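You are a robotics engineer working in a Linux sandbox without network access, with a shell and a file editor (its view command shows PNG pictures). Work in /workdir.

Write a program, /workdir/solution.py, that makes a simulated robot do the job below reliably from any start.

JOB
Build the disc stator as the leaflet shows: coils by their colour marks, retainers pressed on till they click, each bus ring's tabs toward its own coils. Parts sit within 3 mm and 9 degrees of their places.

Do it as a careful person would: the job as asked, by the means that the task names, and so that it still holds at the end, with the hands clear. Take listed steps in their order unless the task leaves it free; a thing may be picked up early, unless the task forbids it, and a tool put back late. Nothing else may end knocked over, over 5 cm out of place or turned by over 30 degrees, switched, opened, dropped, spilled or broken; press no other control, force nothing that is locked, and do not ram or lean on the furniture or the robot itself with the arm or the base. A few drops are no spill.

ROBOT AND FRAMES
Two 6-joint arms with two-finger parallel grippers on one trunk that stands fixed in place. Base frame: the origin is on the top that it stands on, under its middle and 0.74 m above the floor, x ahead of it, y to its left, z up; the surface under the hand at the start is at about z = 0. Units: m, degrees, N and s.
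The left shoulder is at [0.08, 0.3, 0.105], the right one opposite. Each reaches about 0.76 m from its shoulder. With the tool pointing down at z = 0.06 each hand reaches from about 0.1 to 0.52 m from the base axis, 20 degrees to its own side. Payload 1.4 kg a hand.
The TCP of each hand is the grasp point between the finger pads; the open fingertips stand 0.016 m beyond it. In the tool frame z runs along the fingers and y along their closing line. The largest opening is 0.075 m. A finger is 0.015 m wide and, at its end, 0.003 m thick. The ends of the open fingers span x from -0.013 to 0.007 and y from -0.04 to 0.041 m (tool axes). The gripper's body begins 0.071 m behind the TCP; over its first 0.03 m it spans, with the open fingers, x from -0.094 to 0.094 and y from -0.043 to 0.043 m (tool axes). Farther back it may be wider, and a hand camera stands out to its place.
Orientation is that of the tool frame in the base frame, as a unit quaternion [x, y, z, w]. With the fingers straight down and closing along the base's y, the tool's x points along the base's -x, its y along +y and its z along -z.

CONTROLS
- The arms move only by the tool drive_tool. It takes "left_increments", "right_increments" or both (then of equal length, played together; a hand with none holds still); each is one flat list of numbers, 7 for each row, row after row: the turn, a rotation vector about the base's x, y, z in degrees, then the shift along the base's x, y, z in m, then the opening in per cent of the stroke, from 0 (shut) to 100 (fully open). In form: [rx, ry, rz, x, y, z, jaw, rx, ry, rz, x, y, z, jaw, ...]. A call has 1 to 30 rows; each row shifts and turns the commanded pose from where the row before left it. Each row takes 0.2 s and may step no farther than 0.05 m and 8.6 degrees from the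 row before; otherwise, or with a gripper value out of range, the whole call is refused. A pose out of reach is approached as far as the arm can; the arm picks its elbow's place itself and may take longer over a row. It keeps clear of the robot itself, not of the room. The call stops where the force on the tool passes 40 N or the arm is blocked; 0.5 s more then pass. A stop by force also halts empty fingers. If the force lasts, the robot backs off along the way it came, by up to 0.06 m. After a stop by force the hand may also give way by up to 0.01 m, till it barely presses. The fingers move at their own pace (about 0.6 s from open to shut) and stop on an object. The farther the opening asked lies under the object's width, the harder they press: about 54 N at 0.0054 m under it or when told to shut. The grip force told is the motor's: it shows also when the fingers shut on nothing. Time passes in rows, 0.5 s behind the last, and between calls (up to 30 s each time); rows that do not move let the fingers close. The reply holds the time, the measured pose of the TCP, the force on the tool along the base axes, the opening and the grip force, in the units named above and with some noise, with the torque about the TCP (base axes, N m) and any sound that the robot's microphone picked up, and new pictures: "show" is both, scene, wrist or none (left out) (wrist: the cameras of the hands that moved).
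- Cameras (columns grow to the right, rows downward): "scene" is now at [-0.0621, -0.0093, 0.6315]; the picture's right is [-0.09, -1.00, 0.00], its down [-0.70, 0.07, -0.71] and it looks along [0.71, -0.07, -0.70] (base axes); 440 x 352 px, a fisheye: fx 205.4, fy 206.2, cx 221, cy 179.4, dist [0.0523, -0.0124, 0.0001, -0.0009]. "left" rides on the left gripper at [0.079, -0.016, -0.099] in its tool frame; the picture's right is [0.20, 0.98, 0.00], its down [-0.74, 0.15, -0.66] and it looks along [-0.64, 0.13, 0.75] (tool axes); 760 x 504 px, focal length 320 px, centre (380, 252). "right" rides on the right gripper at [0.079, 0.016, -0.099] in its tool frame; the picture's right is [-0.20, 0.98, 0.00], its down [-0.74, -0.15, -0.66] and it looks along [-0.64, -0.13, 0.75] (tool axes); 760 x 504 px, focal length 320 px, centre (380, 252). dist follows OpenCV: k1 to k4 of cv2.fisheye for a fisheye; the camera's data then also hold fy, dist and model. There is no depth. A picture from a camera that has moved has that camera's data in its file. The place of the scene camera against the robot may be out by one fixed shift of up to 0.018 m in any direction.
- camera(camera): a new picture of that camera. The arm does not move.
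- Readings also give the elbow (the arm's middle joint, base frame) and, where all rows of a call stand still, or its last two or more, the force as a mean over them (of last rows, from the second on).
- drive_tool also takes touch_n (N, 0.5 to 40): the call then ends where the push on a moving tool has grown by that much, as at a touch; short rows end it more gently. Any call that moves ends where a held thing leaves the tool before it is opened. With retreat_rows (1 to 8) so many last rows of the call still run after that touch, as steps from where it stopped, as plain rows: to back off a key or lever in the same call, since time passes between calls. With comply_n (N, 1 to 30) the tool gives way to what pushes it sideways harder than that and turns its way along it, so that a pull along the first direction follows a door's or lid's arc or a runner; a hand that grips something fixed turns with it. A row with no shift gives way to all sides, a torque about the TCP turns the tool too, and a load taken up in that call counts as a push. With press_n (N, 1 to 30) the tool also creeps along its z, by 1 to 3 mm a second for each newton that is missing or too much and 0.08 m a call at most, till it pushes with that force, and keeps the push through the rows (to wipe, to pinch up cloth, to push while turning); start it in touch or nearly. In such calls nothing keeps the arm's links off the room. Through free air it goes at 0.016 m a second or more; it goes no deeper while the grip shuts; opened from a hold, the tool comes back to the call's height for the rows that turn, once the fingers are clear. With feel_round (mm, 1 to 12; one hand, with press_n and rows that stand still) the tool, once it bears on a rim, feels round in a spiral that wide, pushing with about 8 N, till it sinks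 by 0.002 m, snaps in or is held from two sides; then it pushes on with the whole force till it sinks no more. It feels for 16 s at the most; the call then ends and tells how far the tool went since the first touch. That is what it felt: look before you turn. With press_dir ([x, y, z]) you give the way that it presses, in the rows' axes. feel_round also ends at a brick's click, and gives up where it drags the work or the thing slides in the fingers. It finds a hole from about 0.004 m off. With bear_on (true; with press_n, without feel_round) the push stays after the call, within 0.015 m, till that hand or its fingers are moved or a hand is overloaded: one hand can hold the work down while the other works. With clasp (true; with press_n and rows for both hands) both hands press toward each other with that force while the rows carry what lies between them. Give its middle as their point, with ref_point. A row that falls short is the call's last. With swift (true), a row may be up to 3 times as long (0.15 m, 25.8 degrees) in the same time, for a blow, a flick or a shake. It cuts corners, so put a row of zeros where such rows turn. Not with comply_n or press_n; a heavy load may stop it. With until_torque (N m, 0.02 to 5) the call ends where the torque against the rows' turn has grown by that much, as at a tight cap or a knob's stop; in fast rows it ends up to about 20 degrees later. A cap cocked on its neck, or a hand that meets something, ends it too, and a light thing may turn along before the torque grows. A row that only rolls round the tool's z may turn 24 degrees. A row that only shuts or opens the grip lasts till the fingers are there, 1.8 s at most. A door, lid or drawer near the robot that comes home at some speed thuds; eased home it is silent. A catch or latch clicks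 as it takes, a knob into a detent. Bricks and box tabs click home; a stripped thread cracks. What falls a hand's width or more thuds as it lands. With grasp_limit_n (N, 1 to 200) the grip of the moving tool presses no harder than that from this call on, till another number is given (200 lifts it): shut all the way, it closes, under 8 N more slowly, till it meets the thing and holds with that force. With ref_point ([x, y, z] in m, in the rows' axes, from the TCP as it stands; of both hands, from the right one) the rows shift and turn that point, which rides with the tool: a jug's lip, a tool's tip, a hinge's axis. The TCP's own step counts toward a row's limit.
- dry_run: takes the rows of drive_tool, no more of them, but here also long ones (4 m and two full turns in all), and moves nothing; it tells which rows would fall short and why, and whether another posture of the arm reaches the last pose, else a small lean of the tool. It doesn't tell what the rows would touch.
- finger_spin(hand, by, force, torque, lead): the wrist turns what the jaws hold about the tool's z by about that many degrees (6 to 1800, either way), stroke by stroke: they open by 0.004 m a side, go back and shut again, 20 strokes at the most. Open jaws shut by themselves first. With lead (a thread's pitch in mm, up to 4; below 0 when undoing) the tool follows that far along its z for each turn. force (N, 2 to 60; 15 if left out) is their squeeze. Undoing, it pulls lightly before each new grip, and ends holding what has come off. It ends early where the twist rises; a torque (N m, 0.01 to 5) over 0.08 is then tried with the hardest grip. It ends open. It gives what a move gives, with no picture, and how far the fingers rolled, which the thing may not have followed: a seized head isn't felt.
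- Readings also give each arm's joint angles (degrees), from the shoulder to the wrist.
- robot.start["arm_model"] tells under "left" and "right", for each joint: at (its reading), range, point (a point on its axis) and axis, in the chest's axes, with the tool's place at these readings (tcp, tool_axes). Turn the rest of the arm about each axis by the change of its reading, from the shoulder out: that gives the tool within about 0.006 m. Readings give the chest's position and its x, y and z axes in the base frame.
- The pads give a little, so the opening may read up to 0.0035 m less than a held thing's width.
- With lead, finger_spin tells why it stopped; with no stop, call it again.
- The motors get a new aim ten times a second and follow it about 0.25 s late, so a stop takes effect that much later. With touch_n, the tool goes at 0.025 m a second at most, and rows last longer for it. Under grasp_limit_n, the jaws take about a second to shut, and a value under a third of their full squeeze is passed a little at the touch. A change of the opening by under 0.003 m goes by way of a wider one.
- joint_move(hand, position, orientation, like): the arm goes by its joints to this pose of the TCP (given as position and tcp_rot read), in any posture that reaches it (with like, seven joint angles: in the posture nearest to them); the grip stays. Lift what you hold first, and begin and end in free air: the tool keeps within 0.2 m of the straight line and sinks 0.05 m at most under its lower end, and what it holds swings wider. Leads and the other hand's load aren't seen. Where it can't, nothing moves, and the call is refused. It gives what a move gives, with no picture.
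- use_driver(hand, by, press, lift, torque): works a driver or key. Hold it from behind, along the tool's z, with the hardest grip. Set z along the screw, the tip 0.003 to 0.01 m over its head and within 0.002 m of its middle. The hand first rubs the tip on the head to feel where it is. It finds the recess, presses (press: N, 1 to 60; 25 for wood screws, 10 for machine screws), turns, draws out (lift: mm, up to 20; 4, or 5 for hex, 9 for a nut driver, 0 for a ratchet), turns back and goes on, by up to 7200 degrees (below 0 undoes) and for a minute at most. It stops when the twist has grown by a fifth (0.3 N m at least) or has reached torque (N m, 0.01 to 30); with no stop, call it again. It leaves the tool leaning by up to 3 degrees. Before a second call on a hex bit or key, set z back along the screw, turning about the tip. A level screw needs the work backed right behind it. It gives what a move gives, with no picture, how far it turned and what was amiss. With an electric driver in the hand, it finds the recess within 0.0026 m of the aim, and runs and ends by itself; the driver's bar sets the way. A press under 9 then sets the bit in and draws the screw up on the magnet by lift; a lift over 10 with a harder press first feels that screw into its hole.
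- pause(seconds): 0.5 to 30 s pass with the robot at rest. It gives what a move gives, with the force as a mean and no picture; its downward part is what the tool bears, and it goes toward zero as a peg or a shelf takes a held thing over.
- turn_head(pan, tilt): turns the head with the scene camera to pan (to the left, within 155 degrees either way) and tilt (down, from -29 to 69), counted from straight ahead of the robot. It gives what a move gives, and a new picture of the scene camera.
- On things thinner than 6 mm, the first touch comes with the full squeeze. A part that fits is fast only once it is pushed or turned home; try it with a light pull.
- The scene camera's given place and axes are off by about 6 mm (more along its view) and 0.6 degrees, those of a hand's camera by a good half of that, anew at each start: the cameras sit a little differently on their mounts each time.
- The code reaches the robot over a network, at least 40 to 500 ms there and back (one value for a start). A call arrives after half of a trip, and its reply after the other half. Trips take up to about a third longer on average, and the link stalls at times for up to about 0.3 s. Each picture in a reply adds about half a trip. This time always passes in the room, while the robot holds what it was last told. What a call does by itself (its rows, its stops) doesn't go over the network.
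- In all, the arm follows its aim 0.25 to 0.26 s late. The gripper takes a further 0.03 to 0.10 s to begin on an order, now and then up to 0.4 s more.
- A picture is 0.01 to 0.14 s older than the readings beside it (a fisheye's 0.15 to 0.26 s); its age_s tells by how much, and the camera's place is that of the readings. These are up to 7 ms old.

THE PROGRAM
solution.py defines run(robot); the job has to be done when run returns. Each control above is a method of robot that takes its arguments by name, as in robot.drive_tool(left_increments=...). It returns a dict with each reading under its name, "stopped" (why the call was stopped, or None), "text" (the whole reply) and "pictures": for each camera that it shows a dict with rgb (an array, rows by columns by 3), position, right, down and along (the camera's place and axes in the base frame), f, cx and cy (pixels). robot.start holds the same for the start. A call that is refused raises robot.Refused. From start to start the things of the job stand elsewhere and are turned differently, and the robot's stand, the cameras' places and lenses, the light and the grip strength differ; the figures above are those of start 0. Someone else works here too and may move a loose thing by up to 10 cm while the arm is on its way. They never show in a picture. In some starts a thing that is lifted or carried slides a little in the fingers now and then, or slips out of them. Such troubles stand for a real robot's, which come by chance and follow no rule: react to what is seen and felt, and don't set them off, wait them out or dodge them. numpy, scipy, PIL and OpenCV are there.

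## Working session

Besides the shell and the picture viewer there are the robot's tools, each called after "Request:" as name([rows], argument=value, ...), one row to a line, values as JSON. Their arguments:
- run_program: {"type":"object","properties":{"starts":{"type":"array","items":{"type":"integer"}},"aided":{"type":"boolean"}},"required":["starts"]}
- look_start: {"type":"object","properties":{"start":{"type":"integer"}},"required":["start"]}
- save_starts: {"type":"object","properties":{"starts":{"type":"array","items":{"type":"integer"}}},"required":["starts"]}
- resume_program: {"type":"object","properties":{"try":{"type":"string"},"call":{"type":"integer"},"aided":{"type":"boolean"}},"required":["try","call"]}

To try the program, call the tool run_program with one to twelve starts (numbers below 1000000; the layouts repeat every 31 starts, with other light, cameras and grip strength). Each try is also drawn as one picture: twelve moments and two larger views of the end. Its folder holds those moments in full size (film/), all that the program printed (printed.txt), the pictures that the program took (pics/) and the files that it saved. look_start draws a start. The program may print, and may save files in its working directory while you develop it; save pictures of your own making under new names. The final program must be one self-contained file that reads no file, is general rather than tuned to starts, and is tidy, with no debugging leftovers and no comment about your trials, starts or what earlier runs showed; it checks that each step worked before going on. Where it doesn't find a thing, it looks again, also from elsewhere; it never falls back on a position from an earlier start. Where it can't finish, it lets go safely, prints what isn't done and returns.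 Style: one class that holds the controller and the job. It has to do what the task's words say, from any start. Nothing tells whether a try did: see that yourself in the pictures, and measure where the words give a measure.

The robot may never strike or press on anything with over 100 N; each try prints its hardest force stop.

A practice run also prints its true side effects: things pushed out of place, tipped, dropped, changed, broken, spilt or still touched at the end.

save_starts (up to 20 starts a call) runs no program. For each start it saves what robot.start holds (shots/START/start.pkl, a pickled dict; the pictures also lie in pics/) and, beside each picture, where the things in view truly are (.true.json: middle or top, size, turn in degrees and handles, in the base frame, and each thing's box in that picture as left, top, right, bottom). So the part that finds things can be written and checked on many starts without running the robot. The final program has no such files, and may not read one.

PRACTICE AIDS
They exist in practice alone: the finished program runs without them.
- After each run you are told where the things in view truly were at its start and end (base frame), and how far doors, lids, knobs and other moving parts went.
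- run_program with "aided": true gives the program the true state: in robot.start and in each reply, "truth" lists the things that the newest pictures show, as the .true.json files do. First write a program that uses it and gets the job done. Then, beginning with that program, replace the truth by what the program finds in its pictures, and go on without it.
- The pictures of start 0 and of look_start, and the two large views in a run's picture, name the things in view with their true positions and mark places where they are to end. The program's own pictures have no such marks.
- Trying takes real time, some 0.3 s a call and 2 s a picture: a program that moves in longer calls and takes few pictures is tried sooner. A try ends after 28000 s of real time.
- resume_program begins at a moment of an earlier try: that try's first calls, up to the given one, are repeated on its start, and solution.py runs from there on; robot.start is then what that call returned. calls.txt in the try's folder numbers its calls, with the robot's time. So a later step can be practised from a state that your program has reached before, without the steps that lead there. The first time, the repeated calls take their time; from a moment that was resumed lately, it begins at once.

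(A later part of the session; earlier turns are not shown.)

```bash
cd /workdir; ls runs/023_start19/film | head -20; for r in runs/023_*; do echo "== $r"; grep -E "heard|CHECK|press home|DRY|out of reach|blocked|hardest" $r/dbg.txt | grep -E "heard|clicked|DRY|reach|blocked|press home" | cut -c1-140 | awk '{printf "%s\n",$0}' | grep -vE "press home" | sed 's/stopped in row.*TOUCH//' | head -40; done | head -170
```

```text
00_0s.png
01_35s.png
02_61s.png
03_98s.png
04_129s.png
05_182s.png
06_230s.png
07_320s.png
08_398s.png
09_553s.png
10_652s.png
11_733s.png
== runs/023_start17
  #131 DRY  body; short by 0.018 m and 0.0 degrees; no clear posture reaches the last pose from here; it does with the tool turned by [-14.0
  #247 {'touch_n': 6} F [-0.7, 1.2, 0.1] z 0.0512 w 0.0267 heard: snap | 
  #250 CHECK 0.19 0.99 104 [ 0.21  0.    0.19  0.11  0.38 -0.01] clicked
  #256 CHECK 0.32 0.98 103 [ 0.26 -0.05  0.32 -0.14  0.37  0.09] clicked
  #274 {'touch_n': 6} F [-1.5, -0.2, -3.8] z 0.0539 w 0.0267 heard: snap | 
  #277 CHECK -0.40 0.96 101 [-0.04  0.16 -0.4  -0.09  0.55  0.09] clicked
  #283 CHECK -0.46 0.98 103 [-0.08  0.05 -0.46 -0.03  0.48  0.04] clicked
  #303 {'touch_n': 6} F [-0.8, 0.6, 1.2] z 0.0518 w 0.0265 heard: snap | 
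  #306 CHECK 0.33 0.84 78 [ 0.11 -0.23  0.33  0.11 -0.76 -0.  ] clicked
  #312 CHECK 0.18 0.88 82 [ 0.09 -0.12  0.18 -0.02 -0.69  0.05] clicked
  #328 {'touch_n': 6} F [0.1, -0.1, 0.0] z 0.0519 w 0.0271 heard: snap | 
  #331 CHECK 0.30 0.97 89 [ 0.03  0.04  0.3  -0.04 -0.56 -0.08] clicked
  #337 CHECK 0.08 0.97 90 [-0.13  0.02  0.08  0.01 -0.43  0.07] clicked
  #361 {'touch_n': 6} F [-1.7, 1.4, -2.4] z 0.0521 w 0.0269 heard: snap | 
  #364 CHECK 0.45 0.93 86 [ 0.06  0.01  0.45  0.06 -0.79 -0.03] clicked
  #370 CHECK -0.15 0.98 91 [ 0.14  0.03 -0.15 -0.14 -0.57  0.  ] clicked
  #385 {'touch_n': 6} F [-1.1, 0.5, -2.9] z 0.0511 w 0.0264 heard: snap | 
  #388 CHECK 0.12 0.83 88 [ 0.07  0.    0.12 -0.16  0.03 -0.03] clicked
  #394 CHECK 0.01 0.86 90 [ 0.08  0.02  0.01 -0.17  0.14 -0.06] clicked
  #417 {} F [-0.6, -0.2, -0.6] z 0.0986 w 0.0749 stops so far: 1 | stopped in row 19 (right hand): the arm was blocked (arm near the robot's
  #418 DRY  body; short by 0.008 m and 0.0 degrees; no clear posture reaches the last pose from here; it does with the tool turned by [-13.0
  #419 DRY 's body; short by 0.012 m and 0.0 degrees; no clear posture reaches the last pose from here; it does with the tool turned by [1.0
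  #420 DRY  body; short by 0.01 m and 0.0 degrees; no clear posture reaches the last pose from here; it does with the tool turned by [-10.0,
  #421 DRY  body; short by 0.038 m and 0.0 degrees; no clear posture reaches the last pose from here; it does with the tool turned by [-6.0,
== runs/023_start19
  #75 DRY left hand would fall short: row 17, 18 (row 17: the arm would meet the robot's body; short by 0.006 m and 0.0 degrees; no clear po
  #107 {} F [1.4, 0.2, 0.5] z 0.1145 w 0.0 heard: thud | stopped in row 11 (left hand): the held thing left the tool; the commanded pose is 
  #253 {'touch_n': 6} F [-1.6, 0.9, -0.6] z 0.0502 w 0.0269 heard: snap | 
  #256 CHECK 0.85 0.96 101 [0.69 0.05 0.85 0.03 0.59 0.1 ] clicked
  #262 CHECK 1.47 0.97 102 [ 0.96  0.07  1.47 -0.13  0.68  0.11] clicked
  #283 {'touch_n': 12} F [-1.7, -1.6, -1.2] z 0.0557 w 0.027 heard: snap | 
  #286 CHECK -0.48 0.94 99 [-0.05  0.03 -0.48  0.08  0.24 -0.07] clicked
  #292 CHECK -0.53 1.00 86 [-0.01 -0.01 -0.53  0.08 -0.09  0.1 ] clicked
  #306 {'touch_n': 6} F [-2.6, -2.7, -4.1] z 0.0549 w 0.0266 heard: snap | 
  #309 CHECK -0.13 0.97 102 [-0.05  0.   -0.13  0.04  0.28  0.06] clicked
  #315 CHECK -0.18 0.99 104 [-0.02  0.01 -0.18 -0.05  0.26  0.07] clicked
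  #333 {'touch_n': 6} F [0.5, 0.3, 1.8] z 0.0578 w 0.0265 heard: snap | 
  #336 CHECK -0.53 0.93 98 [-0.06  0.15 -0.53  0.23  0.18 -0.07] clicked
  #342 CHECK -0.38 0.91 96 [-0.04  0.15 -0.38  0.05  0.22 -0.1 ] clicked
  #363 {'touch_n': 6} F [-1.4, 0.9, -0.7] z 0.0537 w 0.0267 heard: snap | 
  #366 CHECK 0.58 0.99 91 [-0.22 -0.03  0.58  0.16 -0.84  0.2 ] clicked
  #372 CHECK 0.50 0.98 90 [-0.22 -0.08  0.5  -0.03 -1.1  -0.01] clicked
  #389 {'touch_n': 6} F [-0.2, 0.4, 0.4] z 0.0576 w 0.0266 heard: snap | 
  #392 CHECK 0.14 0.86 79 [ 0.16 -0.11  0.14 -0.18 -0.11  0.01] clicked
  #398 CHECK 0.08 0.88 81 [ 0.23 -0.17  0.08 -0.1  -0.11  0.01] clicked
== runs/023_start21
  #273 {} F [0.4, -0.9, -0.5] z 0.1165 w 0.0 heard: thud | stopped in row 11 (left hand): the held thing left the tool; the commanded pose i
  #336 {'touch_n': 6} F [-1.1, 1.7, -2.6] z 0.0543 w 0.0267 heard: snap | 
  #339 CHECK 0.75 0.97 103 [ 0.63  0.2   0.75 -0.08  0.62 -0.03] clicked
  #345 CHECK 0.59 0.98 103 [ 0.57  0.12  0.59 -0.11  0.6   0.01] clicked
  #362 {'touch_n': 6} F [-0.6, -1.5, -0.3] z 0.0546 w 0.0266 heard: snap | 
  #365 CHECK 0.08 0.95 100 [ 0.25 -0.17  0.08  0.39  0.51 -0.14] clicked
  #371 CHECK 0.15 0.94 99 [ 0.29 -0.17  0.15  0.15  0.6  -0.06] clicked
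  #389 {'touch_n': 6} F [-1.6, -1.1, -2.3] z 0.0588 w 0.0263 heard: snap | 
  #392 CHECK 0.01 0.97 102 [ 0.14  0.16  0.01  0.4   0.37 -0.06] clicked
  #398 CHECK 0.06 0.97 102 [ 0.13  0.07  0.06  0.39  0.39 -0.09] clicked
  #414 {'touch_n': 6} F [-1.4, -2.3, -1.1] z 0.0557 w 0.0269 heard: snap | 
  #417 CHECK 0.58 0.97 102 [ 0.31 -0.05  0.58 -0.32 -0.   -0.04] clicked
  #423 CHECK 0.80 0.99 104 [ 0.39 -0.02  0.8  -0.31  0.09 -0.09] clicked
  #449 {'touch_n': 6} F [-3.1, -3.2, -3.0] z 0.0569 w 0.027 heard: snap | 
  #452 CHECK 0.24 0.93 92 [-0.16  0.12  0.24 -0.14 -0.7  -0.1 ] clicked
  #458 CHECK 0.03 0.92 91 [-0.07  0.17  0.03 -0.15 -0.53 -0.16] clicked
  #476 {'touch_n': 6} F [1.6, -0.3, -0.3] z 0.0548 w 0.0269 heard: snap | 
  #479 CHECK 0.54 0.78 80 [ 0.32  0.01  0.54 -0.18  0.89 -0.09] clicked
  #485 CHECK 0.80 0.77 79 [ 0.46 -0.02  0.8  -0.15  0.54 -0.08] clicked
== runs/023_start22
    #223 {'touch_n': 8} F [-1.3, 0.3, 0.7] z 0.0666 w 0.0 heard: snap | 
  #226 CHECK 0.45 0.93 86 [-0.26  0.23  0.45  0.17 -0.8   0.28] clicked
  #248 {'touch_n': 6} F [-0.7, 0.8, -0.2] z 0.0554 w 0.0267 heard: snap | 
  #251 CHECK 0.50 0.76 76 [-0.06 -0.37  0.5   0.09 -0.83  0.02] clicked
  #257 CHECK 0.76 0.82 82 [-0.27 -0.42  0.76 -0.03 -0.66 -0.04] clicked
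  #273 {'touch_n': 6} F [-1.4, 1.7, -2.8] z 0.0554 w 0.0266 heard: snap | 
  #276 CHECK 0.42 0.97 103 [ 0.39  0.28  0.42 -0.2   0.5  -0.02] clicked
  #282 CHECK 0.15 0.97 103 [ 0.25  0.2   0.15 -0.21  0.61  0.01] clicked
  #302 {'touch_n': 6} F [-0.6, 2.9, -2.0] z 0.0563 w 0.0268 heard: snap | 
  #305 CHECK 0.63 0.94 87 [-0.28 -0.16  0.63 -0.18 -0.73  0.1 ] clicked
  #311 CHECK 0.54 0.96 91 [-0.3  -0.06  0.54  0.1  -0.55 -0.2 ] clicked
  #332 {'touch_n': 6} F [-1.2, -1.9, -2.1] z 0.0541 w 0.0266 heard: snap | 
  #335 CHECK 0.35 0.98 87 [-0.08  0.1   0.35  0.19  0.14  0.02] clicked
  #341 CHECK 0.33 0.94 84 [-0.11  0.07  0.33  0.11  0.06 -0.04] clicked
  #357 {'touch_n': 6} F [-1.7, -1.6, -3.3] z 0.0554 w 0.0271 heard: snap | 
  #360 CHECK 0.28 0.88 80 [ 0.09 -0.13  0.28 -0.2  -0.07  0.04] clicked
  #366 CHECK 0.26 0.89 82 [ 0.07 -0.05  0.26 -0.19 -0.15  0.01] clicked
== runs/023_start25
  #52 DRY ft hand would fall short: row 11, 12, 13 (row 11: the arm would meet the robot's body; short by 0.022 m and 2.0 degrees; another p
  #293 {'touch_n': 6} F [-0.9, 0.4, -2.1] z 0.0512 w 0.0269 heard: snap | 
  #296 CHECK -0.23 0.98 103 [ 0.16 -0.08 -0.23 -0.25  0.45  0.29] clicked
  #302 CHECK 0.03 0.99 104 [ 0.3  -0.02  0.03  0.    0.55  0.25] clicked
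  #319 {'touch_n': 6} F [-2.6, -1.5, -3.3] z 0.0608 w 0.0268 heard: snap | 
  #322 CHECK -0.47 0.97 102 [-0.07  0.04 -0.47  0.12  0.38  0.05] clicked
  #328 CHECK -0.69 0.95 101 [-0.12  0.   -0.69  0.32  0.42  0.11] clicked
  #345 {'touch_n': 6} F [-2.2, 1.9, -1.4] z 0.053 w 0.027 heard: snap | 
  #348 CHECK -0.47 0.98 103 [ 0.03  0.03 -0.47 -0.12  0.48  0.23] clicked
  #354 CHECK -0.42 1.00 104 [-0.    0.01 -0.42  0.03  0.48  0.11] clicked
  #371 {'touch_n': 6} F [0.2, -0.6, -0.7] z 0.0585 w 0.0265 heard: snap | 
  #374 CHECK 0.35 0.98 98 [-0.07  0.09  0.35 -0.14 -0.47 -0.06] clicked
  #380 CHECK -0.02 0.98 98 [-0.03  0.01 -0.02 -0.12 -0.2  -0.  ] clicked
  #396 {'touch_n': 6} F [-0.6, -3.1, -4.1] z 0.0669 w 0.0269 heard: snap | 
  #399 CHECK -0.17 0.90 89 [ 0.07  0.17 -0.17  0.04 -0.03  0.02] clicked
  #405 CHECK -0.25 0.93 93 [ 0.05  0.3  -0.25  0.14 -0.11  0.04] clicked
  #422 {'touch_n': 6} F [-2.7, 2.3, -0.8] z 0.0508 w 0.0268 heard: snap | 
  #425 CHECK 0.35 0.97 70 [-0.29  0.    0.35 -0.07  0.1   0.11] clicked
  #431 CHECK 0.33 0.92 69 [-0.28 -0.    0.33  0.02  0.17  0.02] clicked
== runs/023_start29
  #251 {'touch_n': 6} F [0.2, 1.5, -2.0] z 0.0522 w 0.0264 heard: snap | 
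  #254 CHECK 0.49 0.98 103 [0.59 0.07 0.49 0.08 0.65 0.16] clicked
  #260 CHECK 0.90 0.99 103 [ 0.76  0.17  0.9  -0.18  0.82  0.2 ] clicked
  #282 {'touch_n': 6} F [0.5, 0.0, 0.6] z 0.0525 w 0.0269 heard: snap | 
  #285 CHECK -0.14 0.99 104 [ 0.12  0.13 -0.14  0.    0.49  0.12] clicked
  #291 CHECK 0.09 0.97 102 [ 0.27  0.06  0.09 -0.01  0.5   0.29] clicked
  #308 {'touch_n': 6} F [-3.2, -4.2, -3.7] z 0.0566 w 0.0269 heard: snap | 
  #311 CHECK -0.41 0.95 100 [ 0.05  0.07 -0.41  0.05  0.4  -0.14] clicked
  #317 CHECK -0.42 0.96 101 [ 0.07 -0.01 -0.42  0.24  0.37 -0.06] clicked
  #339 {'touch_n': 6} F [-2.6, -3.5, -1.8] z 0.0547 w 0.0266 heard: snap | 
  #342 CHECK 0.16 0.97 90 [ 0.    0.05  0.16  0.03 -0.68 -0.05] clicked
  #348 CHECK 0.07 0.95 71 [-0.26 -0.06  0.07 -0.06 -0.07  0.17] clicked
  #362 {'touch_n': 6} F [-1.4, -1.6, -1.8] z 0.0544 w 0.0267 heard: snap | 
  #365 CHECK 0.22 0.96 101 [ 0.19 -0.08  0.22  0.08  0.26 -0.05] clicked
  #371 CHECK 0.12 1.00 105 [ 0.16 -0.08  0.12  0.07  0.1  -0.11] clicked
  #392 {'touch_n': 6} F [-0.5, -1.3, -0.7] z 0.0522 w 0.0267 heard: snap | 
  #395 CHECK -0.10 0.91 83 [-0.05  0.01 -0.1   0.02 -0.47  0.05] clicked
  #401 CHECK 0.05 0.96 88 [-0.14  0.13  0.05  0.36 -0.56  0.18] clicked
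  #451 DRY  body; short by 0.016 m and 0.0 degrees; no clear posture reaches the last pose from here; it does with the tool turned by [-6.0,
  #455 {} F [-0.5, -0.7, 0.5] z 0.0608 w 0.056 right hand out of reach, approached as far as the arm can: row 2 (row 2: the arm would meet t
```

View /workdir/runs/023_start19/film.png

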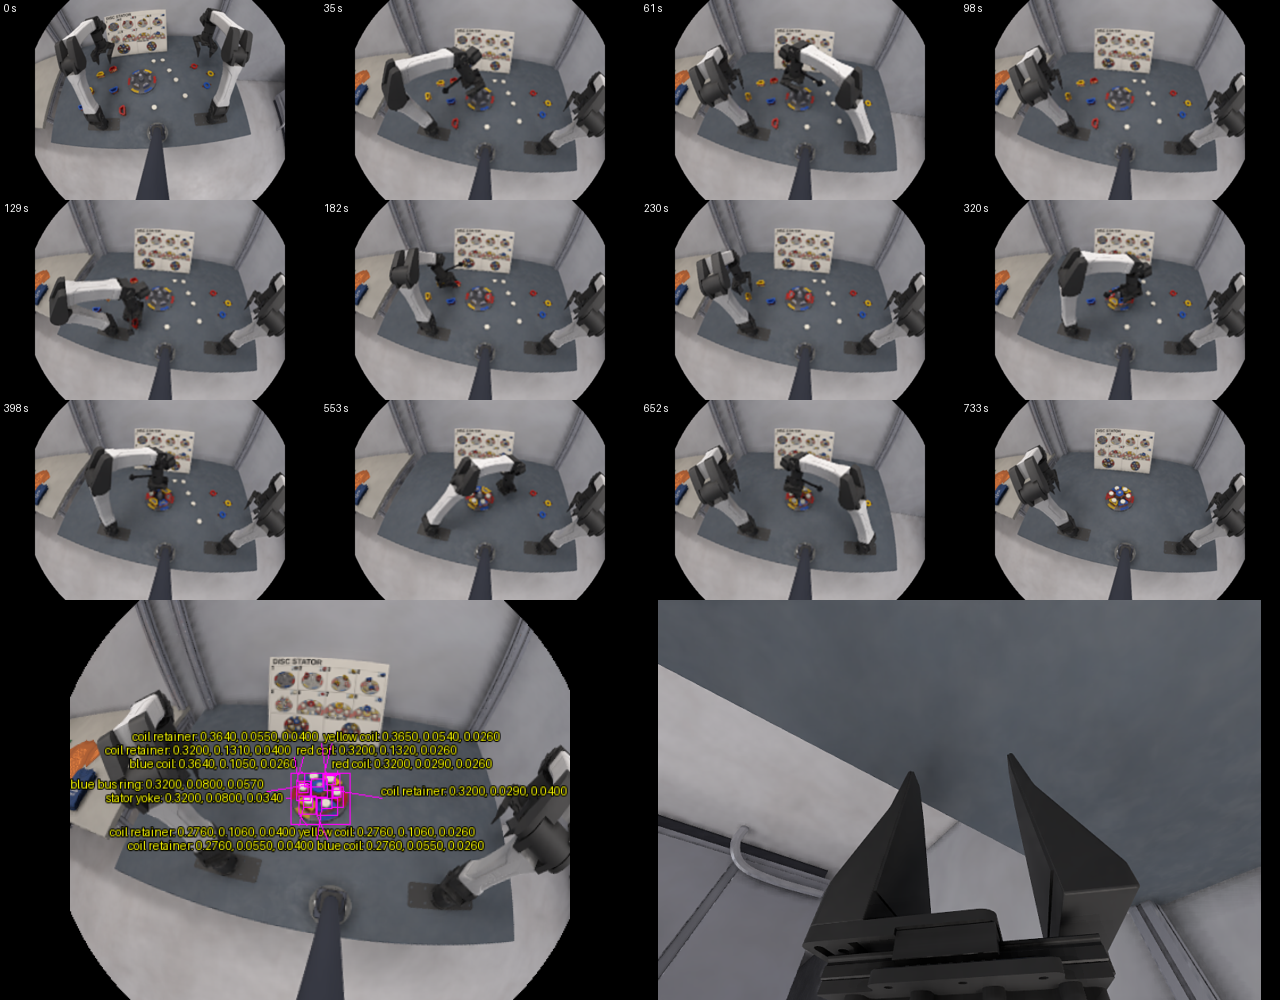

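```bash
cd /workdir; ls; ls runs | tail -30; wc -l src/*.py
```

```text
dev
pics
runs
shots
solution.py
src
src_v1
src_v2
src_v3
src_v4
start0
view
015_start14
015_start2
015_start4
015_start8
015_start9
016_start0
016_start3
016_start7
017_start12
017_start13
017_start14
017_start2
018_start10
018_start11
018_start12
018_start13
018_start15
018_start16
019_start13
020_start10
020_start13
021_start10
021_start13
022_start15
023_start17
023_start19
023_start21
023_start22
023_start25
023_start29
   329 src/a_geometry.py
   261 src/b_vision.py
   207 src/c_arm.py
  1475 src/core.py
   678 src/d_job.py
    84 src/debug.py
     6 src/exp_a.py
    26 src/exp_b.py
    44 src/exp_c.py
    60 src/exp_d.py
    29 src/exp_e.py
  3199 total
```

```bash
cd /workdir/src; cat a_geometry.py b_vision.py
```

```text
"""Builds the disc stator in the leaflet's order: six coils, six retainers, three bus rings.

Everything is located by fitting the edges of its shape to a hand-camera picture. The cameras are
calibrated on the fingers and the arms on the yoke, and each part is lined up with its seat in a
picture that shows both. Poses are 4x4 matrices in metres; shapes are drawn in millimetres.
"""
from contextlib import suppress
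from functools import cache
from itertools import cycle, product
from types import SimpleNamespace as Record

import cv2
import numpy as np
from scipy.optimize import least_squares
from scipy.spatial import ConvexHull
from scipy.spatial.transform import Rotation

MM = 1e-3
RED, YELLOW, BLUE, WHITE, COPPER, DARK, TABLE, PLAIN = range(8)
COLOURS = ('red', 'yellow', 'blue')
UP = np.array([0., 0, 1])


# ---------------------------------------------------------------- poses

def frame(turn=None, place=(0, 0, 0)):
    pose = np.eye(4)
    if turn is not None:
        pose[:3, :3] = turn
    pose[:3, 3] = place
    return pose


def inverse(pose):
    return frame(pose[:3, :3].T, -pose[:3, :3].T @ pose[:3, 3])


def apply(pose, points):
    return points @ pose[:3, :3].T + pose[:3, 3]


def spin(vector):
    return cv2.Rodrigues(np.array(vector, float))[0]


def nudge(step):
    """The pose of a shift and a rotation vector."""
    return frame(spin(step[3:]), step[:3])


def offset(first, second):
    """The shift and rotation vector that lead from one pose to another, in the first one's axes."""
    change = inverse(first) @ second
    return np.r_[change[:3, 3], Rotation.from_matrix(change[:3, :3]).as_rotvec()]


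def flat(x=0, y=0, z=0, yaw=0):
    return frame(spin([0, 0, np.radians(yaw)]), (x, y, z))


def aligning(start, end):
    """The least turn that takes one unit vector to another."""
    axis = np.cross(start, end) + (1e-9, 0, 0)
    return frame(spin(axis / np.linalg.norm(axis) * np.arccos(np.clip(np.dot(start, end), -1, 1))))


def raised(pose, height):
    return flat(z=height) @ pose


def bearing(vector):
    return np.degrees(np.arctan2(vector[1], vector[0]))


def levelled(pose):
    return flat(*pose[:2, 3], yaw=bearing(pose[:2, 0]))


def apart(first, second):
    return np.linalg.norm(first[:2, 3] - second[:2, 3])


def distance(first, second):
    return np.linalg.norm(first[:3, 3] - second[:3, 3])


def alike(first, second, shift, degrees):
    """Whether two poses differ by less than that along and about each axis."""
    return (np.abs(offset(first, second)) < np.repeat([shift, np.radians(degrees)], 3)).all()


def pointing(heading, pitch=0, lean=0):
    """A tool with its fingers down, its camera looking along the heading."""
    turn = Rotation.from_euler('ZYX', [heading, -pitch, lean], degrees=True).as_matrix()
    return frame(turn @ np.diag([-1, 1, -1]))


def grid(step, *spans):
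    """Shifts along x, y and z, up to the given spans either way."""
    axes = [np.arange(-(span // step), span // step + 1) * step for span in spans]
    return np.stack(np.meshgrid(*axes), -1).reshape(-1, 3)


# ---------------------------------------------------------------- shapes

def arc(radius, start, end, count):
    angles = np.radians(np.linspace(start, end, count))
    return np.c_[np.cos(angles), np.sin(angles)] * radius


def polygon(radius, sides):
    return arc(radius, 0, 360, sides + 1)[:-1]


def trapezoid(inner, outer, short, long):
    return np.array([[inner, -short], [outer, -long], [outer, long], [inner, short]])


def rounded(corners, width, count):
    """The outline that keeps the given distance from a convex polygon."""
    sides = np.roll(corners, -1, axis=0) - corners
    outward = [bearing(side) - 90 for side in sides]
    return np.vstack([corner + arc(width, start, start + (end - start) % 360, count)
                      for corner, start, end in zip(corners, np.roll(outward, 1), outward)])


def lifted(outline, *heights):
    return np.vstack([np.c_[outline, np.full(len(outline), height)] for height in heights]) * MM


def solid(*corners):
    """A convex body, as its bounding planes."""
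    return np.unique(ConvexHull(np.vstack(corners)).equations.round(6), axis=0)


def prism(outline, bottom, top):
    return solid(lifted(outline, bottom, top))


def edges(corners, counts, shade, plane=UP, closed=True, sharp=1, trim=0.12, side=0, face=0):
    """Samples of an outline. Each row holds a point, the directions along and out of the outline, two
    directions that must face the camera for it to show, the shade inside, and how far that shade ends
    there. Side is 1 for the near and -1 for the far side; face is 1 or -1 for above or below the plane."""
    ends = np.roll(corners, -1, axis=0)[:len(corners) - (not closed)]
    rows = []
    for start, end, count in zip(corners, ends, np.broadcast_to(counts, len(ends))):
        along = (end - start) / np.linalg.norm(end - start)
        out = np.cross(along, plane) / np.linalg.norm(np.cross(along, plane))
        ways = np.r_[along, out - side * face * (sharp > 0) * UP, side * out, face * UP]
        for share in np.linspace(trim, 1 - trim, count) if count > 1 else [0.5] * count:
            rows.append(np.r_[start + share * (end - start), ways, shade, sharp])
    return np.array(rows)


def flanks(outline, heights, shade, sharp=1):
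    """Samples of the lines along which an upright wall turns out of sight."""
    normals = (np.roll(outline, -1, axis=0) - outline)[:, ::-1] * (1, -1)
    normals = lifted(normals / np.linalg.norm(normals, axis=1, keepdims=True), 0) / MM
    return np.array([np.r_[corner * MM, height * MM, UP, (before + after) / 2, sign * before, -sign * after, shade, sharp]
                     for corner, before, after in zip(outline, np.roll(normals, 1, axis=0), normals)
                     for height, sign in product(heights, (1, -1))])


def moved(pose, rows):
    ways = rows[:, 3:15].reshape(-1, 4, 3) @ pose[:3, :3].T
    return np.c_[apply(pose, rows[:, :3]), ways.reshape(-1, 12), rows[:, 15:]]


def joined(things):
    """One shape made of several, given as shapes and poses."""
    return Record(edges=np.vstack([moved(pose, shape.edges) for shape, pose in things]),
                  bodies=[planes @ inverse(pose) for shape, pose in things for planes in shape.bodies],
                  patches=[apply(pose, patch) for shape, pose in things for patch in shape.patches])


PIN_RADIUS, DISC_TOP, TOOTH_TOP, PIN_TOP, HUB_TOP, POST_TOP = 51.15, 10, 34.27, 41, 37, 67.2
COIL_SEAT = 12.1
YOKE_RADIUS = 0.09
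FLIP = frame(np.diag([1., -1, -1]))


def yoke_shape():
    """Tooth k lies at 60 k degrees, beside a mark of colour k modulo 3."""
    mark = lifted(np.vstack([arc(87.3, -17.97, 17.97, 17), arc(73.36, 17.97, -17.97, 15)]), DISC_TOP)
    top, foot = lifted(trapezoid(44.25, 58.12, 10.2, 18.83), TOOTH_TOP), trapezoid(42.7, 59.5, 11.2, 20.5)
    tip = lifted(polygon(8.77, 6), POST_TOP)
    core = Record(edges=edges(tip, 4, PLAIN, sharp=0, trim=0.2), patches=[tip],
                  bodies=[prism(polygon(90, 24), 0, DISC_TOP - 1), prism(polygon(15.3, 12), DISC_TOP, HUB_TOP),
                          solid(lifted(polygon(11.6, 6), HUB_TOP, 60), tip)])
    tooth = [solid(lifted(foot, DISC_TOP, 29), top), prism(polygon(3.3, 8) + (PIN_RADIUS, 0), TOOTH_TOP, PIN_TOP)]
    sectors = [Record(edges=np.vstack([edges(mark, [1] * 16 + [6] + [1] * 14 + [6], k % 3, trim=0.18),
                                       edges(top, [5, 10, 5, 6], PLAIN, sharp=0)]), bodies=tooth, patches=[mark])
               for k in range(6)]
    return joined([(core, flat())] + [(sector, flat(yaw=60 * k)) for k, sector in enumerate(sectors)])


def leaflet_shape():
    """The board that leans back from its foot along the y axis."""
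    face = np.array([[55, 210, 80], [0, 210, 0], [0, -210, 0], [55, -210, 80]]) * MM
    back = lifted(trapezoid(0, 193, 210, 210), 0), lifted(trapezoid(180, 193, 210, 210), 265)
    rows = edges(face, [6, 30, 6], WHITE, plane=(-80, 0, 55), closed=False, trim=0.04)
    return Record(edges=rows, bodies=[solid(*back)], patches=[])


def finger_sections(width, side):
    """The four corners of one finger at each of its bends, from the tip up, in the tool's frame."""
    levels = [(16.03, 2.83, -5.91), (-10.95, 7.57, -27.15), (-46, 22.18, -58), (-70, 25, -80)]
    corners = np.array([[(6, thick, z), (6, 0, z), (far, 0, z), (far, thick, z)] for z, thick, far in levels])
    return (corners * MM + (0, width / 2, 0)) * (1, side, 1)


def finger_shape(width):
    rows, pieces = [], []
    for side in (-1, 1):
        sections = finger_sections(width, side)
        outer = edges(sections[:3, 0], [14, 20], DARK, (1, 0, 0), closed=False, trim=0.1)
        inner = edges(np.array([sections[0, 1], sections[0, 2], sections[1, 2]]), [4, 20], DARK, (0, 1, 0),
                      closed=False, trim=0.18)
        outer[:, 6:9], inner[:, 6:9] = (0, side, 0), (0, -side, 0)
        rows += [outer, inner]
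        pieces += [np.vstack(sections[:2]), np.vstack(sections[1:])]
    bodies = [solid(piece) for piece in pieces] + [prism(trapezoid(-94, 10, 65, 65), -150, -65)]
    return Record(edges=np.vstack(rows), bodies=bodies, patches=pieces)


@cache
def finger_points(width):
    """Points over the fingers, for checks of clearance."""
    points = []
    for sections in (finger_sections(width, side) for side in (-1, 1)):
        for low, high, count in zip(sections, sections[1:], (8, 5, 3)):
            slices = np.linspace(low, high, count)
            points += [np.linspace(slices[:, a], slices[:, b], 6).reshape(-1, 3) for a, b in ((0, 3), (1, 2))]
    return np.vstack(points)


HAND_POINTS = np.array(list(product((-94, -45, 10), (-65, -30, 0, 30, 65), (-71, -160)))
                       + [(x, y, z) for x, z in ((62, -115), (96, -85), (112, -103)) for y in (-42, 0, 42)]) * MM


def grips(axis, width, depth, centre=(0, 0, 0), cost=0):
    """The two ways to close on a part along an axis, with the fingertips so deep under the centre."""
    return [Record(axis=sign * np.array(axis, float), width=width * MM, depth=depth * MM, centre=np.array(centre) * MM,
                   cost=cost) for sign in (1, -1)]


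def rest(up, turns, slack):
    """A way to lie on the table: what points up, how many turns it takes to get the part upright, and
    from how many degrees short of it the part tips into it."""
    return Record(up=np.array(up) / np.linalg.norm(up), turns=turns, slack=slack)


def part_shape(name, shade, rows, pieces, signs, **facts):
    """A part, drawn about its middle. The first piece is its bulk; the signs are small features that
    tell its top from its bottom, each as a point, a radius and a contrast."""
    corners, bodies = np.vstack(pieces), [solid(piece) for piece in pieces]
    signs = np.array([np.r_[np.multiply(point, MM), UP, radius * MM, [0] * 9, contrast] for point, radius, contrast in signs])
    return Record(name=name, shade=shade, edges=np.vstack(rows), bodies=bodies, corners=corners, patches=[corners],
                  signs=Record(edges=signs.reshape(-1, 17), bodies=bodies[:1]), half=-corners[:, 2].min(),
                  radius=np.linalg.norm(corners, axis=1).max(), **facts)


def coil_shape(colour):
    """The long side lies toward +x; the leads stand on the short side."""
    window = trapezoid(-8.55, 8.55, 11.3, 21.05)
    rim, counts = rounded(window, 7.97, 4), [0, 0, 0, 9, 1, 1, 1, 18, 1, 1, 1, 9, 0, 0, 0, 10]
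    rows = np.vstack([edges(lifted(rim, 11.6), counts, colour, trim=0.05, side=-1, face=1),
                      edges(lifted(rim, 9.9), counts, colour, trim=0.05, side=1, face=1),
                      edges(lifted(rim, -11.6), counts, colour, trim=0.05, side=1, face=1, sharp=0),
                      edges(lifted(window[::-1], 11.6), [7, 14, 7, 8], colour, sharp=0, face=1),
                      flanks(rounded(window, 6.95, 7), (1, 3, 5, 7), COPPER)])
    leads = [lifted(polygon(2.6, 4) + (-14.5, y), 11.6, 19.4) for y in (-10.9, 10.9)]
    ways = grips((1, 0, 0), 33, 0.6) + grips((0, 1, 0), 58, 2, (8.55, 0, 0), 6)
    ways += grips(UP, 23.2, 4, (5, 19, 0), 6) + grips(UP, 23.2, 4, (5, -19, 0), 6)
    rests = [rest(UP, 0, 28), rest((-1, 0, 0), 1, 16), rest((1, 0, 0), 1, 10), rest((-0.235, 0, -0.972), 2, 0),
             rest((0.495, 0.869, 0), 2, 0), rest((0.495, -0.869, 0), 2, 0)]
    return part_shape(f'{COLOURS[colour]} coil', colour, [rows, moved(FLIP, rows)], [lifted(rim, -11.6, 11.6)] + leads,
                      [((-14.5, y, z), 2.2, 0.15) for y, z in product((-10.9, 10.9), (14, 15.5, 17))],
                      grips=ways, rests=rests, entry=TOOTH_TOP * MM, repeat=360)


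def retainer_shape():
    """The hole for the pin is in its underside."""
    rim = polygon(13.82, 72)
    rows = np.vstack([edges(lifted(rim, 5.82), 1, WHITE, sharp=0.65, side=-1, face=1),
                      edges(lifted(rim, -5.82), 1, WHITE, sharp=0.65, side=1, face=1),
                      edges(lifted(polygon(13.9, 48), 5.2), 1, WHITE, sharp=0, side=1, face=1),
                      flanks(polygon(14, 24), (1, 2.5, 4), WHITE, 0.65)])
    around = lifted(polygon(1, 12), 0) / MM
    rests = [rest(UP, 0, 30)] + [rest(up, 1, 4) for up in around] + [rest(-UP, 2, 0)]
    return part_shape('retainer', WHITE, [rows, moved(FLIP, rows)], [lifted(polygon(13.9, 24), -5.9, 5.9)],
                      [((0, 0, -6), 6, 0.5)], grips=[way for axis in around[:6] for way in grips(axis, 28, 1.9)],
                      rests=rests, entry=PIN_TOP * MM, repeat=15)


def ring_shape(colour):
    """The tabs lie along x, at two corners of the hexagonal hole. Both faces are alike."""
    rim, tab = polygon(22, 60), trapezoid(23, 32.9, 5.92, 5.92)
    rows = np.vstack([edges(lifted(rim, 3.95), 1, colour, side=-1, face=1),
                      edges(lifted(rim, 3.95), 1, colour, side=1, face=1, sharp=0),
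                      edges(lifted(rim, -3.95), 1, colour, side=1, face=1),
                      edges(lifted(polygon(11.87, 6)[::-1], 3.95), 6, colour, sharp=0, trim=0.15, face=1)]
                     + [edges(lifted(end * tab, 0.22), 5, COPPER, closed=False, trim=0.2, face=1) for end in (1, -1)])
    ways = [way for x, y in arc(1, 36, 144, 5) for way in grips((x, y, 0), 44, 1.95, cost=12 * x * x)]
    return part_shape(f'{COLOURS[colour]} bus ring', colour, [rows, moved(FLIP, rows)],
                      [lifted(polygon(22, 24), -3.95, 3.95), lifted(np.vstack([tab, -tab]), -0.5, 0.5)], [],
                      grips=ways, rests=[rest(UP, 0, 30)], entry=POST_TOP * MM, repeat=180)


def standing(shape, pose):
    """The pose moved straight up or down till the part touches the table."""
    return raised(pose, -apply(pose, shape.corners)[:, 2].min())


def rest_of(shape, pose):
    """The way of lying on the table that a pose is close to, or None."""
    return next((rest for rest in shape.rests if pose[2, :3] @ rest.up > np.cos(np.radians(9))), None)


def settled(shape, pose):
    """A pose that is close to lying on the table, put exactly on it."""
< truncated lines 322-326 >
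...olour) for colour in range(3)]
LUMP = part_shape('unknown thing', None, [edges(lifted(polygon(24, 12), 16), 1, PLAIN)],
                  [lifted(polygon(24, 12), -16, 16)], [], rests=[])
COLUMN = Record(bodies=[prism(polygon(48, 12), 0, 450)], patches=[])

# ---------------------------------------------------------------- vision

SURE = 0.62     # the share of a part's outline that a picture must confirm


def ramp(values, start, end):
    return np.clip((values - start) / (end - start), 0, 1)


def shades(rgb, table):
    """How much each pixel looks like each shade. The greys are judged against the bluish table."""
    red, green, blue = cv2.split(rgb + 2)
    top, low = np.maximum(np.maximum(red, green), blue), np.minimum(np.minimum(red, green), blue)
    hue = (green - blue) / np.maximum(red - blue, 1)
    light, warmth = green / float(table[1]), np.log(red / blue * float(table[2] / table[0]))
    ivory = np.maximum(ramp(light, 1.5, 2), ramp(warmth, 0.06, 0.16) * ramp(light, 0.35, 0.55))
    return [ramp(1 - np.maximum(green, blue) / red, 0.2, 0.6) * ramp(hue, 0.3, 0.15),
            ramp(1 - blue / np.minimum(red, green * 1.2), 0.25, 0.6) * ramp(hue, 0.45, 0.65),
            ramp(1 - red / blue, 0.4, 0.68),
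            ivory * ramp(1 - low / top, 0.4, 0.28),
            ramp(1 - blue / red, 0.15, 0.4) * ramp(hue, 0.1, 0.22) * ramp(hue, 0.65, 0.5),
            ramp(top / float(table.max()), 0.85, 0.45),
            ramp(np.abs(warmth), 0.13, 0.08) * ramp(light, 1.7, 1.4) * ramp(light, 0.3, 0.45),
            np.ones_like(red)]


def given_pose(picture):
    axes = np.c_[picture['right'], picture['down'], picture['along']]
    return frame(Rotation.from_matrix(axes).as_matrix(), picture['position'])


def make_view(picture, pose, table=None):
    """A picture with its camera's lens and pose."""
    rgb = picture['rgb'].astype(np.float32)
    view = Record(rgb=rgb, pose=pose, size=np.array(rgb.shape[1::-1]), dist=picture.get('dist'),
                  focal=np.array([picture['f'], picture.get('fy', picture['f'])]),
                  centre=np.array([picture['cx'], picture['cy']]) - 0.5)
    if table is None:
        pixels, shown = image_of(view, grid(0.01, 0.2, 0.45, 0) + (0.25, 0, 0))
        colours = sample(rgb, pixels[None, shown])[0] + 2
        bluest = np.argsort(colours[:, 0] / colours[:, 2])[len(colours) // 10:len(colours) // 2]
        table = np.median(colours[bluest], axis=0)
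    view.table, view.shades = table, shades(rgb, table)
    return view


def project(view, points):
    """The pixels of points in the camera's frame."""
    slopes = points[..., :2] / np.maximum(points[..., 2:], 1e-3)
    if view.dist is not None:
        radius = np.linalg.norm(slopes, axis=-1, keepdims=True) + 1e-9
        angle = np.arctan(radius)
        slopes = slopes * angle / radius * np.polyval([*view.dist[::-1], 1], angle ** 2)
    return slopes * view.focal + view.centre


def image_of(view, points):
    """The pixels of points in the base frame, and which of them lie in the picture."""
    local = apply(inverse(view.pose), points)
    pixels = project(view, local)
    return pixels, (local[:, 2] > 0.02) & (pixels > 4).all(1) & (pixels < view.size - 5).all(1)


def ground(view, pixel, height):
    """Where a pixel's ray meets a level plane."""
    slopes = (pixel - view.centre) / view.focal
    if view.dist is not None:
        slopes = cv2.fisheye.undistortPoints(slopes[None, None], np.eye(3), np.array(view.dist, float))[0, 0]
    ray = view.pose[:3, :3] @ np.r_[slopes, 1]
    return view.pose[:3, 3] + ray * (height - view.pose[2, 3]) / min(ray[2], -1e-3)


def sample(image, pixels):
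    pixels = pixels.astype(np.float32)
    return cv2.remap(image, pixels[..., 0], pixels[..., 1], cv2.INTER_LINEAR, borderMode=cv2.BORDER_REPLICATE)


def hidden(view, points, things, margin):
    """Which points lie behind any of the things, given as shape and pose and grown by the margin."""
    covered = np.zeros(len(points), bool)
    for shape, pose in things:
        local, eye = apply(inverse(pose), points), apply(inverse(pose), view.pose[:3, 3])
        for planes in shape.bodies:
            here, there = (place @ planes[:, :3].T + planes[:, 3] - margin for place in (local, eye))
            near = np.flatnonzero(~covered & ~((here > 0) & (there > 0)).any(1))
            here = here[near]
            share = here / np.where(np.abs(here - there) < 1e-9, 1e-9, here - there)
            covered[near] = np.where(here > 0, share, 0).max(1) < np.where(there > 0, share, 1).min(1)
    return covered


def facing(view, shape, pose):
    """The edge samples that lie on the side of their shape where they show."""
    rays = apply(inverse(pose), view.pose[:3, 3]) - shape.edges[:, :3]
    return shape.edges[((shape.edges[:, 9:15].reshape(-1, 2, 3) * rays[:, None]).sum(2) >= 0).all(1)]


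def visible(view, shape, pose, others):
    """The edge samples that the picture should show."""
    rows = facing(view, shape, pose)
    rows = rows[image_of(view, apply(pose, rows[:, :3]))[1]]
    for things, ahead, margin in ((others, 3, 1), ([(shape, pose)], 0, -0.3), ([(shape, pose)], 12, 0.8)):
        rays = view.pose[:3, 3] - apply(pose, rows[:, :3])
        points = view.pose[:3, 3] - rays * (1 - ahead * MM / np.linalg.norm(rays, axis=1, keepdims=True))
        rows = rows[~hidden(view, points, things, margin * MM)]
    return rows


def directions(view, rows):
    """The pixels of edge samples in the camera's frame, with the directions along and out of their outline."""
    pixels = project(view, rows[:, :3])
    along, out = (project(view, rows[:, :3] + 1e-4 * way) - pixels for way in (rows[:, 3:6], rows[:, 6:9]))
    along /= np.linalg.norm(along, axis=1, keepdims=True) + 1e-12
    normals = along[:, ::-1] * (1, -1)
    return pixels, along, normals * np.where((normals * out).sum(1, keepdims=True) < 0, -1, 1)


def find_edges(view, rows, reach):
    """Seeks each edge sample (in the camera's frame) across its outline, up to so many pixels away.
    Gives the pixels, the outline's normals and which samples were found."""
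    pixels, along, normals = directions(view, rows)
    steps = np.arange(-reach - 2.5, reach + 2.6, 0.5)
    lines = pixels[:, None] + steps[:, None] * normals[:, None]
    rgb = sum(sample(view.rgb, lines + side * along[:, None]) for side in (-0.8, 0, 0.8)) / 3
    like = np.zeros(lines.shape[:2])
    for shade in np.unique(rows[:, 15]).astype(int):
        like[rows[:, 15] == shade] = sample(view.shades[shade], lines[rows[:, 15] == shade])
    slope = np.linalg.norm(rgb[:, 2:] - rgb[:, :-2], axis=2)
    before, here, after = slope[:, 2:-4], slope[:, 3:-3], slope[:, 4:-2]
    belongs = like[:, :-8] - rows[:, 16:] * like[:, 8:]
    peak = (here >= before) & (here > after) & (belongs > 0.3) & (here > 4)
    score = peak * np.sqrt(here) * belongs * np.exp(-0.5 * (steps[4:-4] / reach) ** 2)
    best = np.arange(len(rows)), score.argmax(1)
    bend = np.minimum(before[best] - 2 * here[best] + after[best], -1e-6)
    shift = steps[4:-4][best[1]] + 0.25 * (before[best] - after[best]) / bend
    return pixels + shift[:, None] * normals, normals, score[best] > 0


def fit(view, shape, pose, others, spread, reaches=(8, 5, 3, 2, 2)):
    """Fits a shape's edges to the picture, from a pose that may be off by the spread (mm and degrees,
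    in the base's axes). Gives the pose, its information matrix and how many of the visible samples agree."""
    first, back, axes = pose, inverse(view.pose), np.kron(np.eye(2), pose[:3, :3])
    prior = axes.T @ np.diag(np.r_[np.multiply(spread[:3], MM), np.radians(spread[3:])] ** -2) @ axes
    for reach in reaches:
        rows = visible(view, shape, pose, others)
        rows = rows[(rows[:, 16] > 0) | (reach <= 3)]
        if len(rows) < 8:
            return Record(pose=first, information=np.zeros((6, 6)), count=0, share=0)
        pixels, normals, found = find_edges(view, moved(back @ pose, rows), reach)
        points, pixels, normals = rows[found, :3], pixels[found], normals[found]
        scale = max(0.35, reach / 5)
        for _ in range(4):
            local = apply(back @ pose, points)
            errors = ((project(view, local) - pixels) * normals).sum(1)
            slopes = np.c_[normals, -(normals * local[:, :2]).sum(1) / local[:, 2]] * view.focal[0] / local[:, 2:]
            slopes = slopes @ (back @ pose)[:3, :3]
            jacobian = np.c_[slopes, np.cross(points, slopes)]
            weighted = jacobian.T / (1 + (errors / scale) ** 2) / (3 * scale) ** 2
            information = weighted @ jacobian
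            pose = pose @ nudge(-np.linalg.solve(information + prior, weighted @ errors + prior @ offset(first, pose)))
    count = int((np.abs(errors) < reach / 2).sum())
    return Record(pose=pose, information=information, count=count, share=count / len(rows))


def search(view, shape, poses, shifts, depth, others=None):
    """Moves each pose by the shift at which the shape's outline best divides its shades from their
    surroundings, judged so deep on either side. Gives the scores and poses, the best first."""
    back, ranked = inverse(view.pose), []
    steps = (shifts @ back[:3, :3].T)[:, None]
    for pose in poses:
        rows = facing(view, shape, pose) if others is None else visible(view, shape, pose, others)
        rows = moved(back @ pose, rows[rows[:, 16] > 0])
        rows = rows[np.linspace(0, len(rows) - 1, min(len(rows), 48)).astype(int)]
        aside = np.c_[directions(view, rows)[2], np.zeros(len(rows))] * depth
        score = np.zeros(len(shifts))
        for shade, side in product(np.unique(rows[:, 15]).astype(int), (1, -1)):
            points = (rows[:, :3] - side * aside)[rows[:, 15] == shade]
            score += side * sample(view.shades[shade], project(view, points + steps)).sum(1)
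        ranked.append((score.max() / 48, frame(place=shifts[score.argmax()]) @ pose))
    return sorted(ranked, key=lambda entry: -entry[0])


def sign_score(view, shape, pose, others):
    """From -1 if the picture lacks the features that tell a part's top from its bottom, to 1 if it shows them."""
    rows = moved(inverse(view.pose) @ pose, visible(view, shape.signs, pose, others))
    if not len(rows):
        return 0
    pixels, _, normals = directions(view, rows)
    radius = np.linalg.norm(rows[:, 6:9], axis=1) * view.focal[0] / rows[:, 2]
    lines = [pixels[:, None] + (np.arange(-1.5, 1.6, 0.5) + side * radius[:, None])[..., None] * normals[:, None]
             for side in (-1, 0, 1)]
    left, middle, right = (np.log(sample(view.rgb, line) + 20) for line in lines)
    contrast = np.minimum(*(np.linalg.norm(middle - side, axis=2) for side in (left, right))).max(1)
    return np.clip(2 * contrast / rows[:, 16] - 2, -1, 1).sum() / len(shape.signs.edges)


def right_way_up(view, shape, pose, others):
    """The pose, or the one with top and bottom exchanged, as the outline is the same for both."""
    scores = [sign_score(view, shape, option, others) + 0.8 * bool(rest_of(shape, option)) + 0.05 * option[2, 2]
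              for option in (pose, pose @ FLIP)]
    return pose if scores[0] + 0.08 > scores[1] else pose @ FLIP


def blobs(view, shade, known, anywhere=False):
    """The pixels of patches of one shade that have about the size of a part and aren't known things, the
    largest first. Unless sought anywhere, they must have table around them."""
    mask = (view.shades[shade] > 0.5).astype(np.uint8)
    for patch in (apply(pose, patch) for shape, pose in known for patch in shape.patches):
        pixels, shown = image_of(view, patch)
        if shown.any():
            hull = cv2.convexHull(np.clip(pixels, -3000, 3000).round().astype(np.int32))
            cv2.polylines(cv2.fillConvexPoly(mask, hull, 0), [hull], True, 0, 5)
    if shade == WHITE:
        whole = mask = mask & (view.rgb[..., 1] > 1.5 * view.table[1])
    else:
        mask = cv2.morphologyEx(mask, cv2.MORPH_OPEN, np.ones((2, 2)))
        whole = mask | cv2.dilate(mask, np.ones((view.size[0] // 12,) * 2)) & (view.shades[COPPER] > 0.5)
    count, labels, stats, centres = cv2.connectedComponentsWithStats(cv2.morphologyEx(whole, cv2.MORPH_CLOSE, np.ones((3, 3))))
    areas, leaflet = np.bincount(labels[mask > 0], minlength=count), [thing for thing in known if thing[0] is LEAFLET]
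    for label in sorted(range(1, count), key=lambda label: -areas[label]):
        place, area = ground(view, centres[label], 0.012), areas[label]
        size = area * (np.linalg.norm(place - view.pose[:3, 3]) / view.focal[0] / MM) ** 2
        likely = 80 < size < 7000 if shade != WHITE else 120 < size < 3000 and area > 0.2 * stats[label, 2:4].max() ** 2
        if likely and area >= 6 and place[0] > 0 and not hidden(view, place[None], leaflet, 0 if anywhere else 0.01):
            around = image_of(view, place + lifted(polygon(42, 24), 0))[0]
            if anywhere or sample(view.shades[TABLE], around[None]).mean() > 0.3:
                yield centres[label]


def guesses(view, shape, pixel, anywhere):
    """Ever wider sets of poses for a part seen at a pixel: upright, lying on the table, lying on anything.
    A stretched arm sags, so that the table may seem higher."""
    for rests in (shape.rests[:1], shape.rests[1:]):
        poses = [standing(shape, flat(yaw=yaw) @ aligning(rest.up, UP))
                 for rest in rests for yaw in range(0, shape.repeat if rest.turns == 0 else 360, 15)]
        yield [frame(pose[:3, :3], ground(view, pixel, pose[2, 3] + sag))
               for pose in poses for sag in (0, 0.011)], (10, 10, 6, 2, 2, 15)
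    if anywhere:
        turns = [flat(yaw=yaw) @ nudge([0, 0, 0, 0, np.radians(tilt), 0]) @ flat(yaw=roll - yaw)
                 for tilt in range(0, 91, 18) for yaw in np.arange(0, 360, 18 / max(np.sin(np.radians(tilt)), 0.05))
                 for roll in range(0, shape.repeat, 18)]
        yield [frame(place=ground(view, pixel, height)) @ turn
               for height in (0.02, 0.045) for turn in turns], (15, 15, 15, 15, 15, 15)


def identify(view, shapes, pixel, others, anywhere=False):
    """Which of the shapes the picture shows about that pixel, with its fit."""
    best, ray = Record(shape=None, share=SURE), ground(view, pixel, 0) - view.pose[:3, 3]
    shifts = apply(aligning(UP, ray / np.linalg.norm(ray)), grid(2.5 * MM, 18 * MM, 18 * MM, 0))
    for stage in zip(*(guesses(view, shape, pixel, anywhere) for shape in shapes)):
        for shape, (poses, spread) in zip(shapes, stage):
            ranked = search(view, shape, poses, shifts, 1.2 * MM)
            for score, pose in ranked[:2 + int(len(poses) ** 0.5 / 2)]:
                if score > 0.2:
                    found = fit(view, shape, pose, others, spread, (8, 5, 4, 3, 2, 2))
                    if found.share > best.share and found.count >= 48:
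                        best = Record(shape=shape, pose=found.pose, share=found.share)
        if best.share > 0.88:
            break
    return best
```

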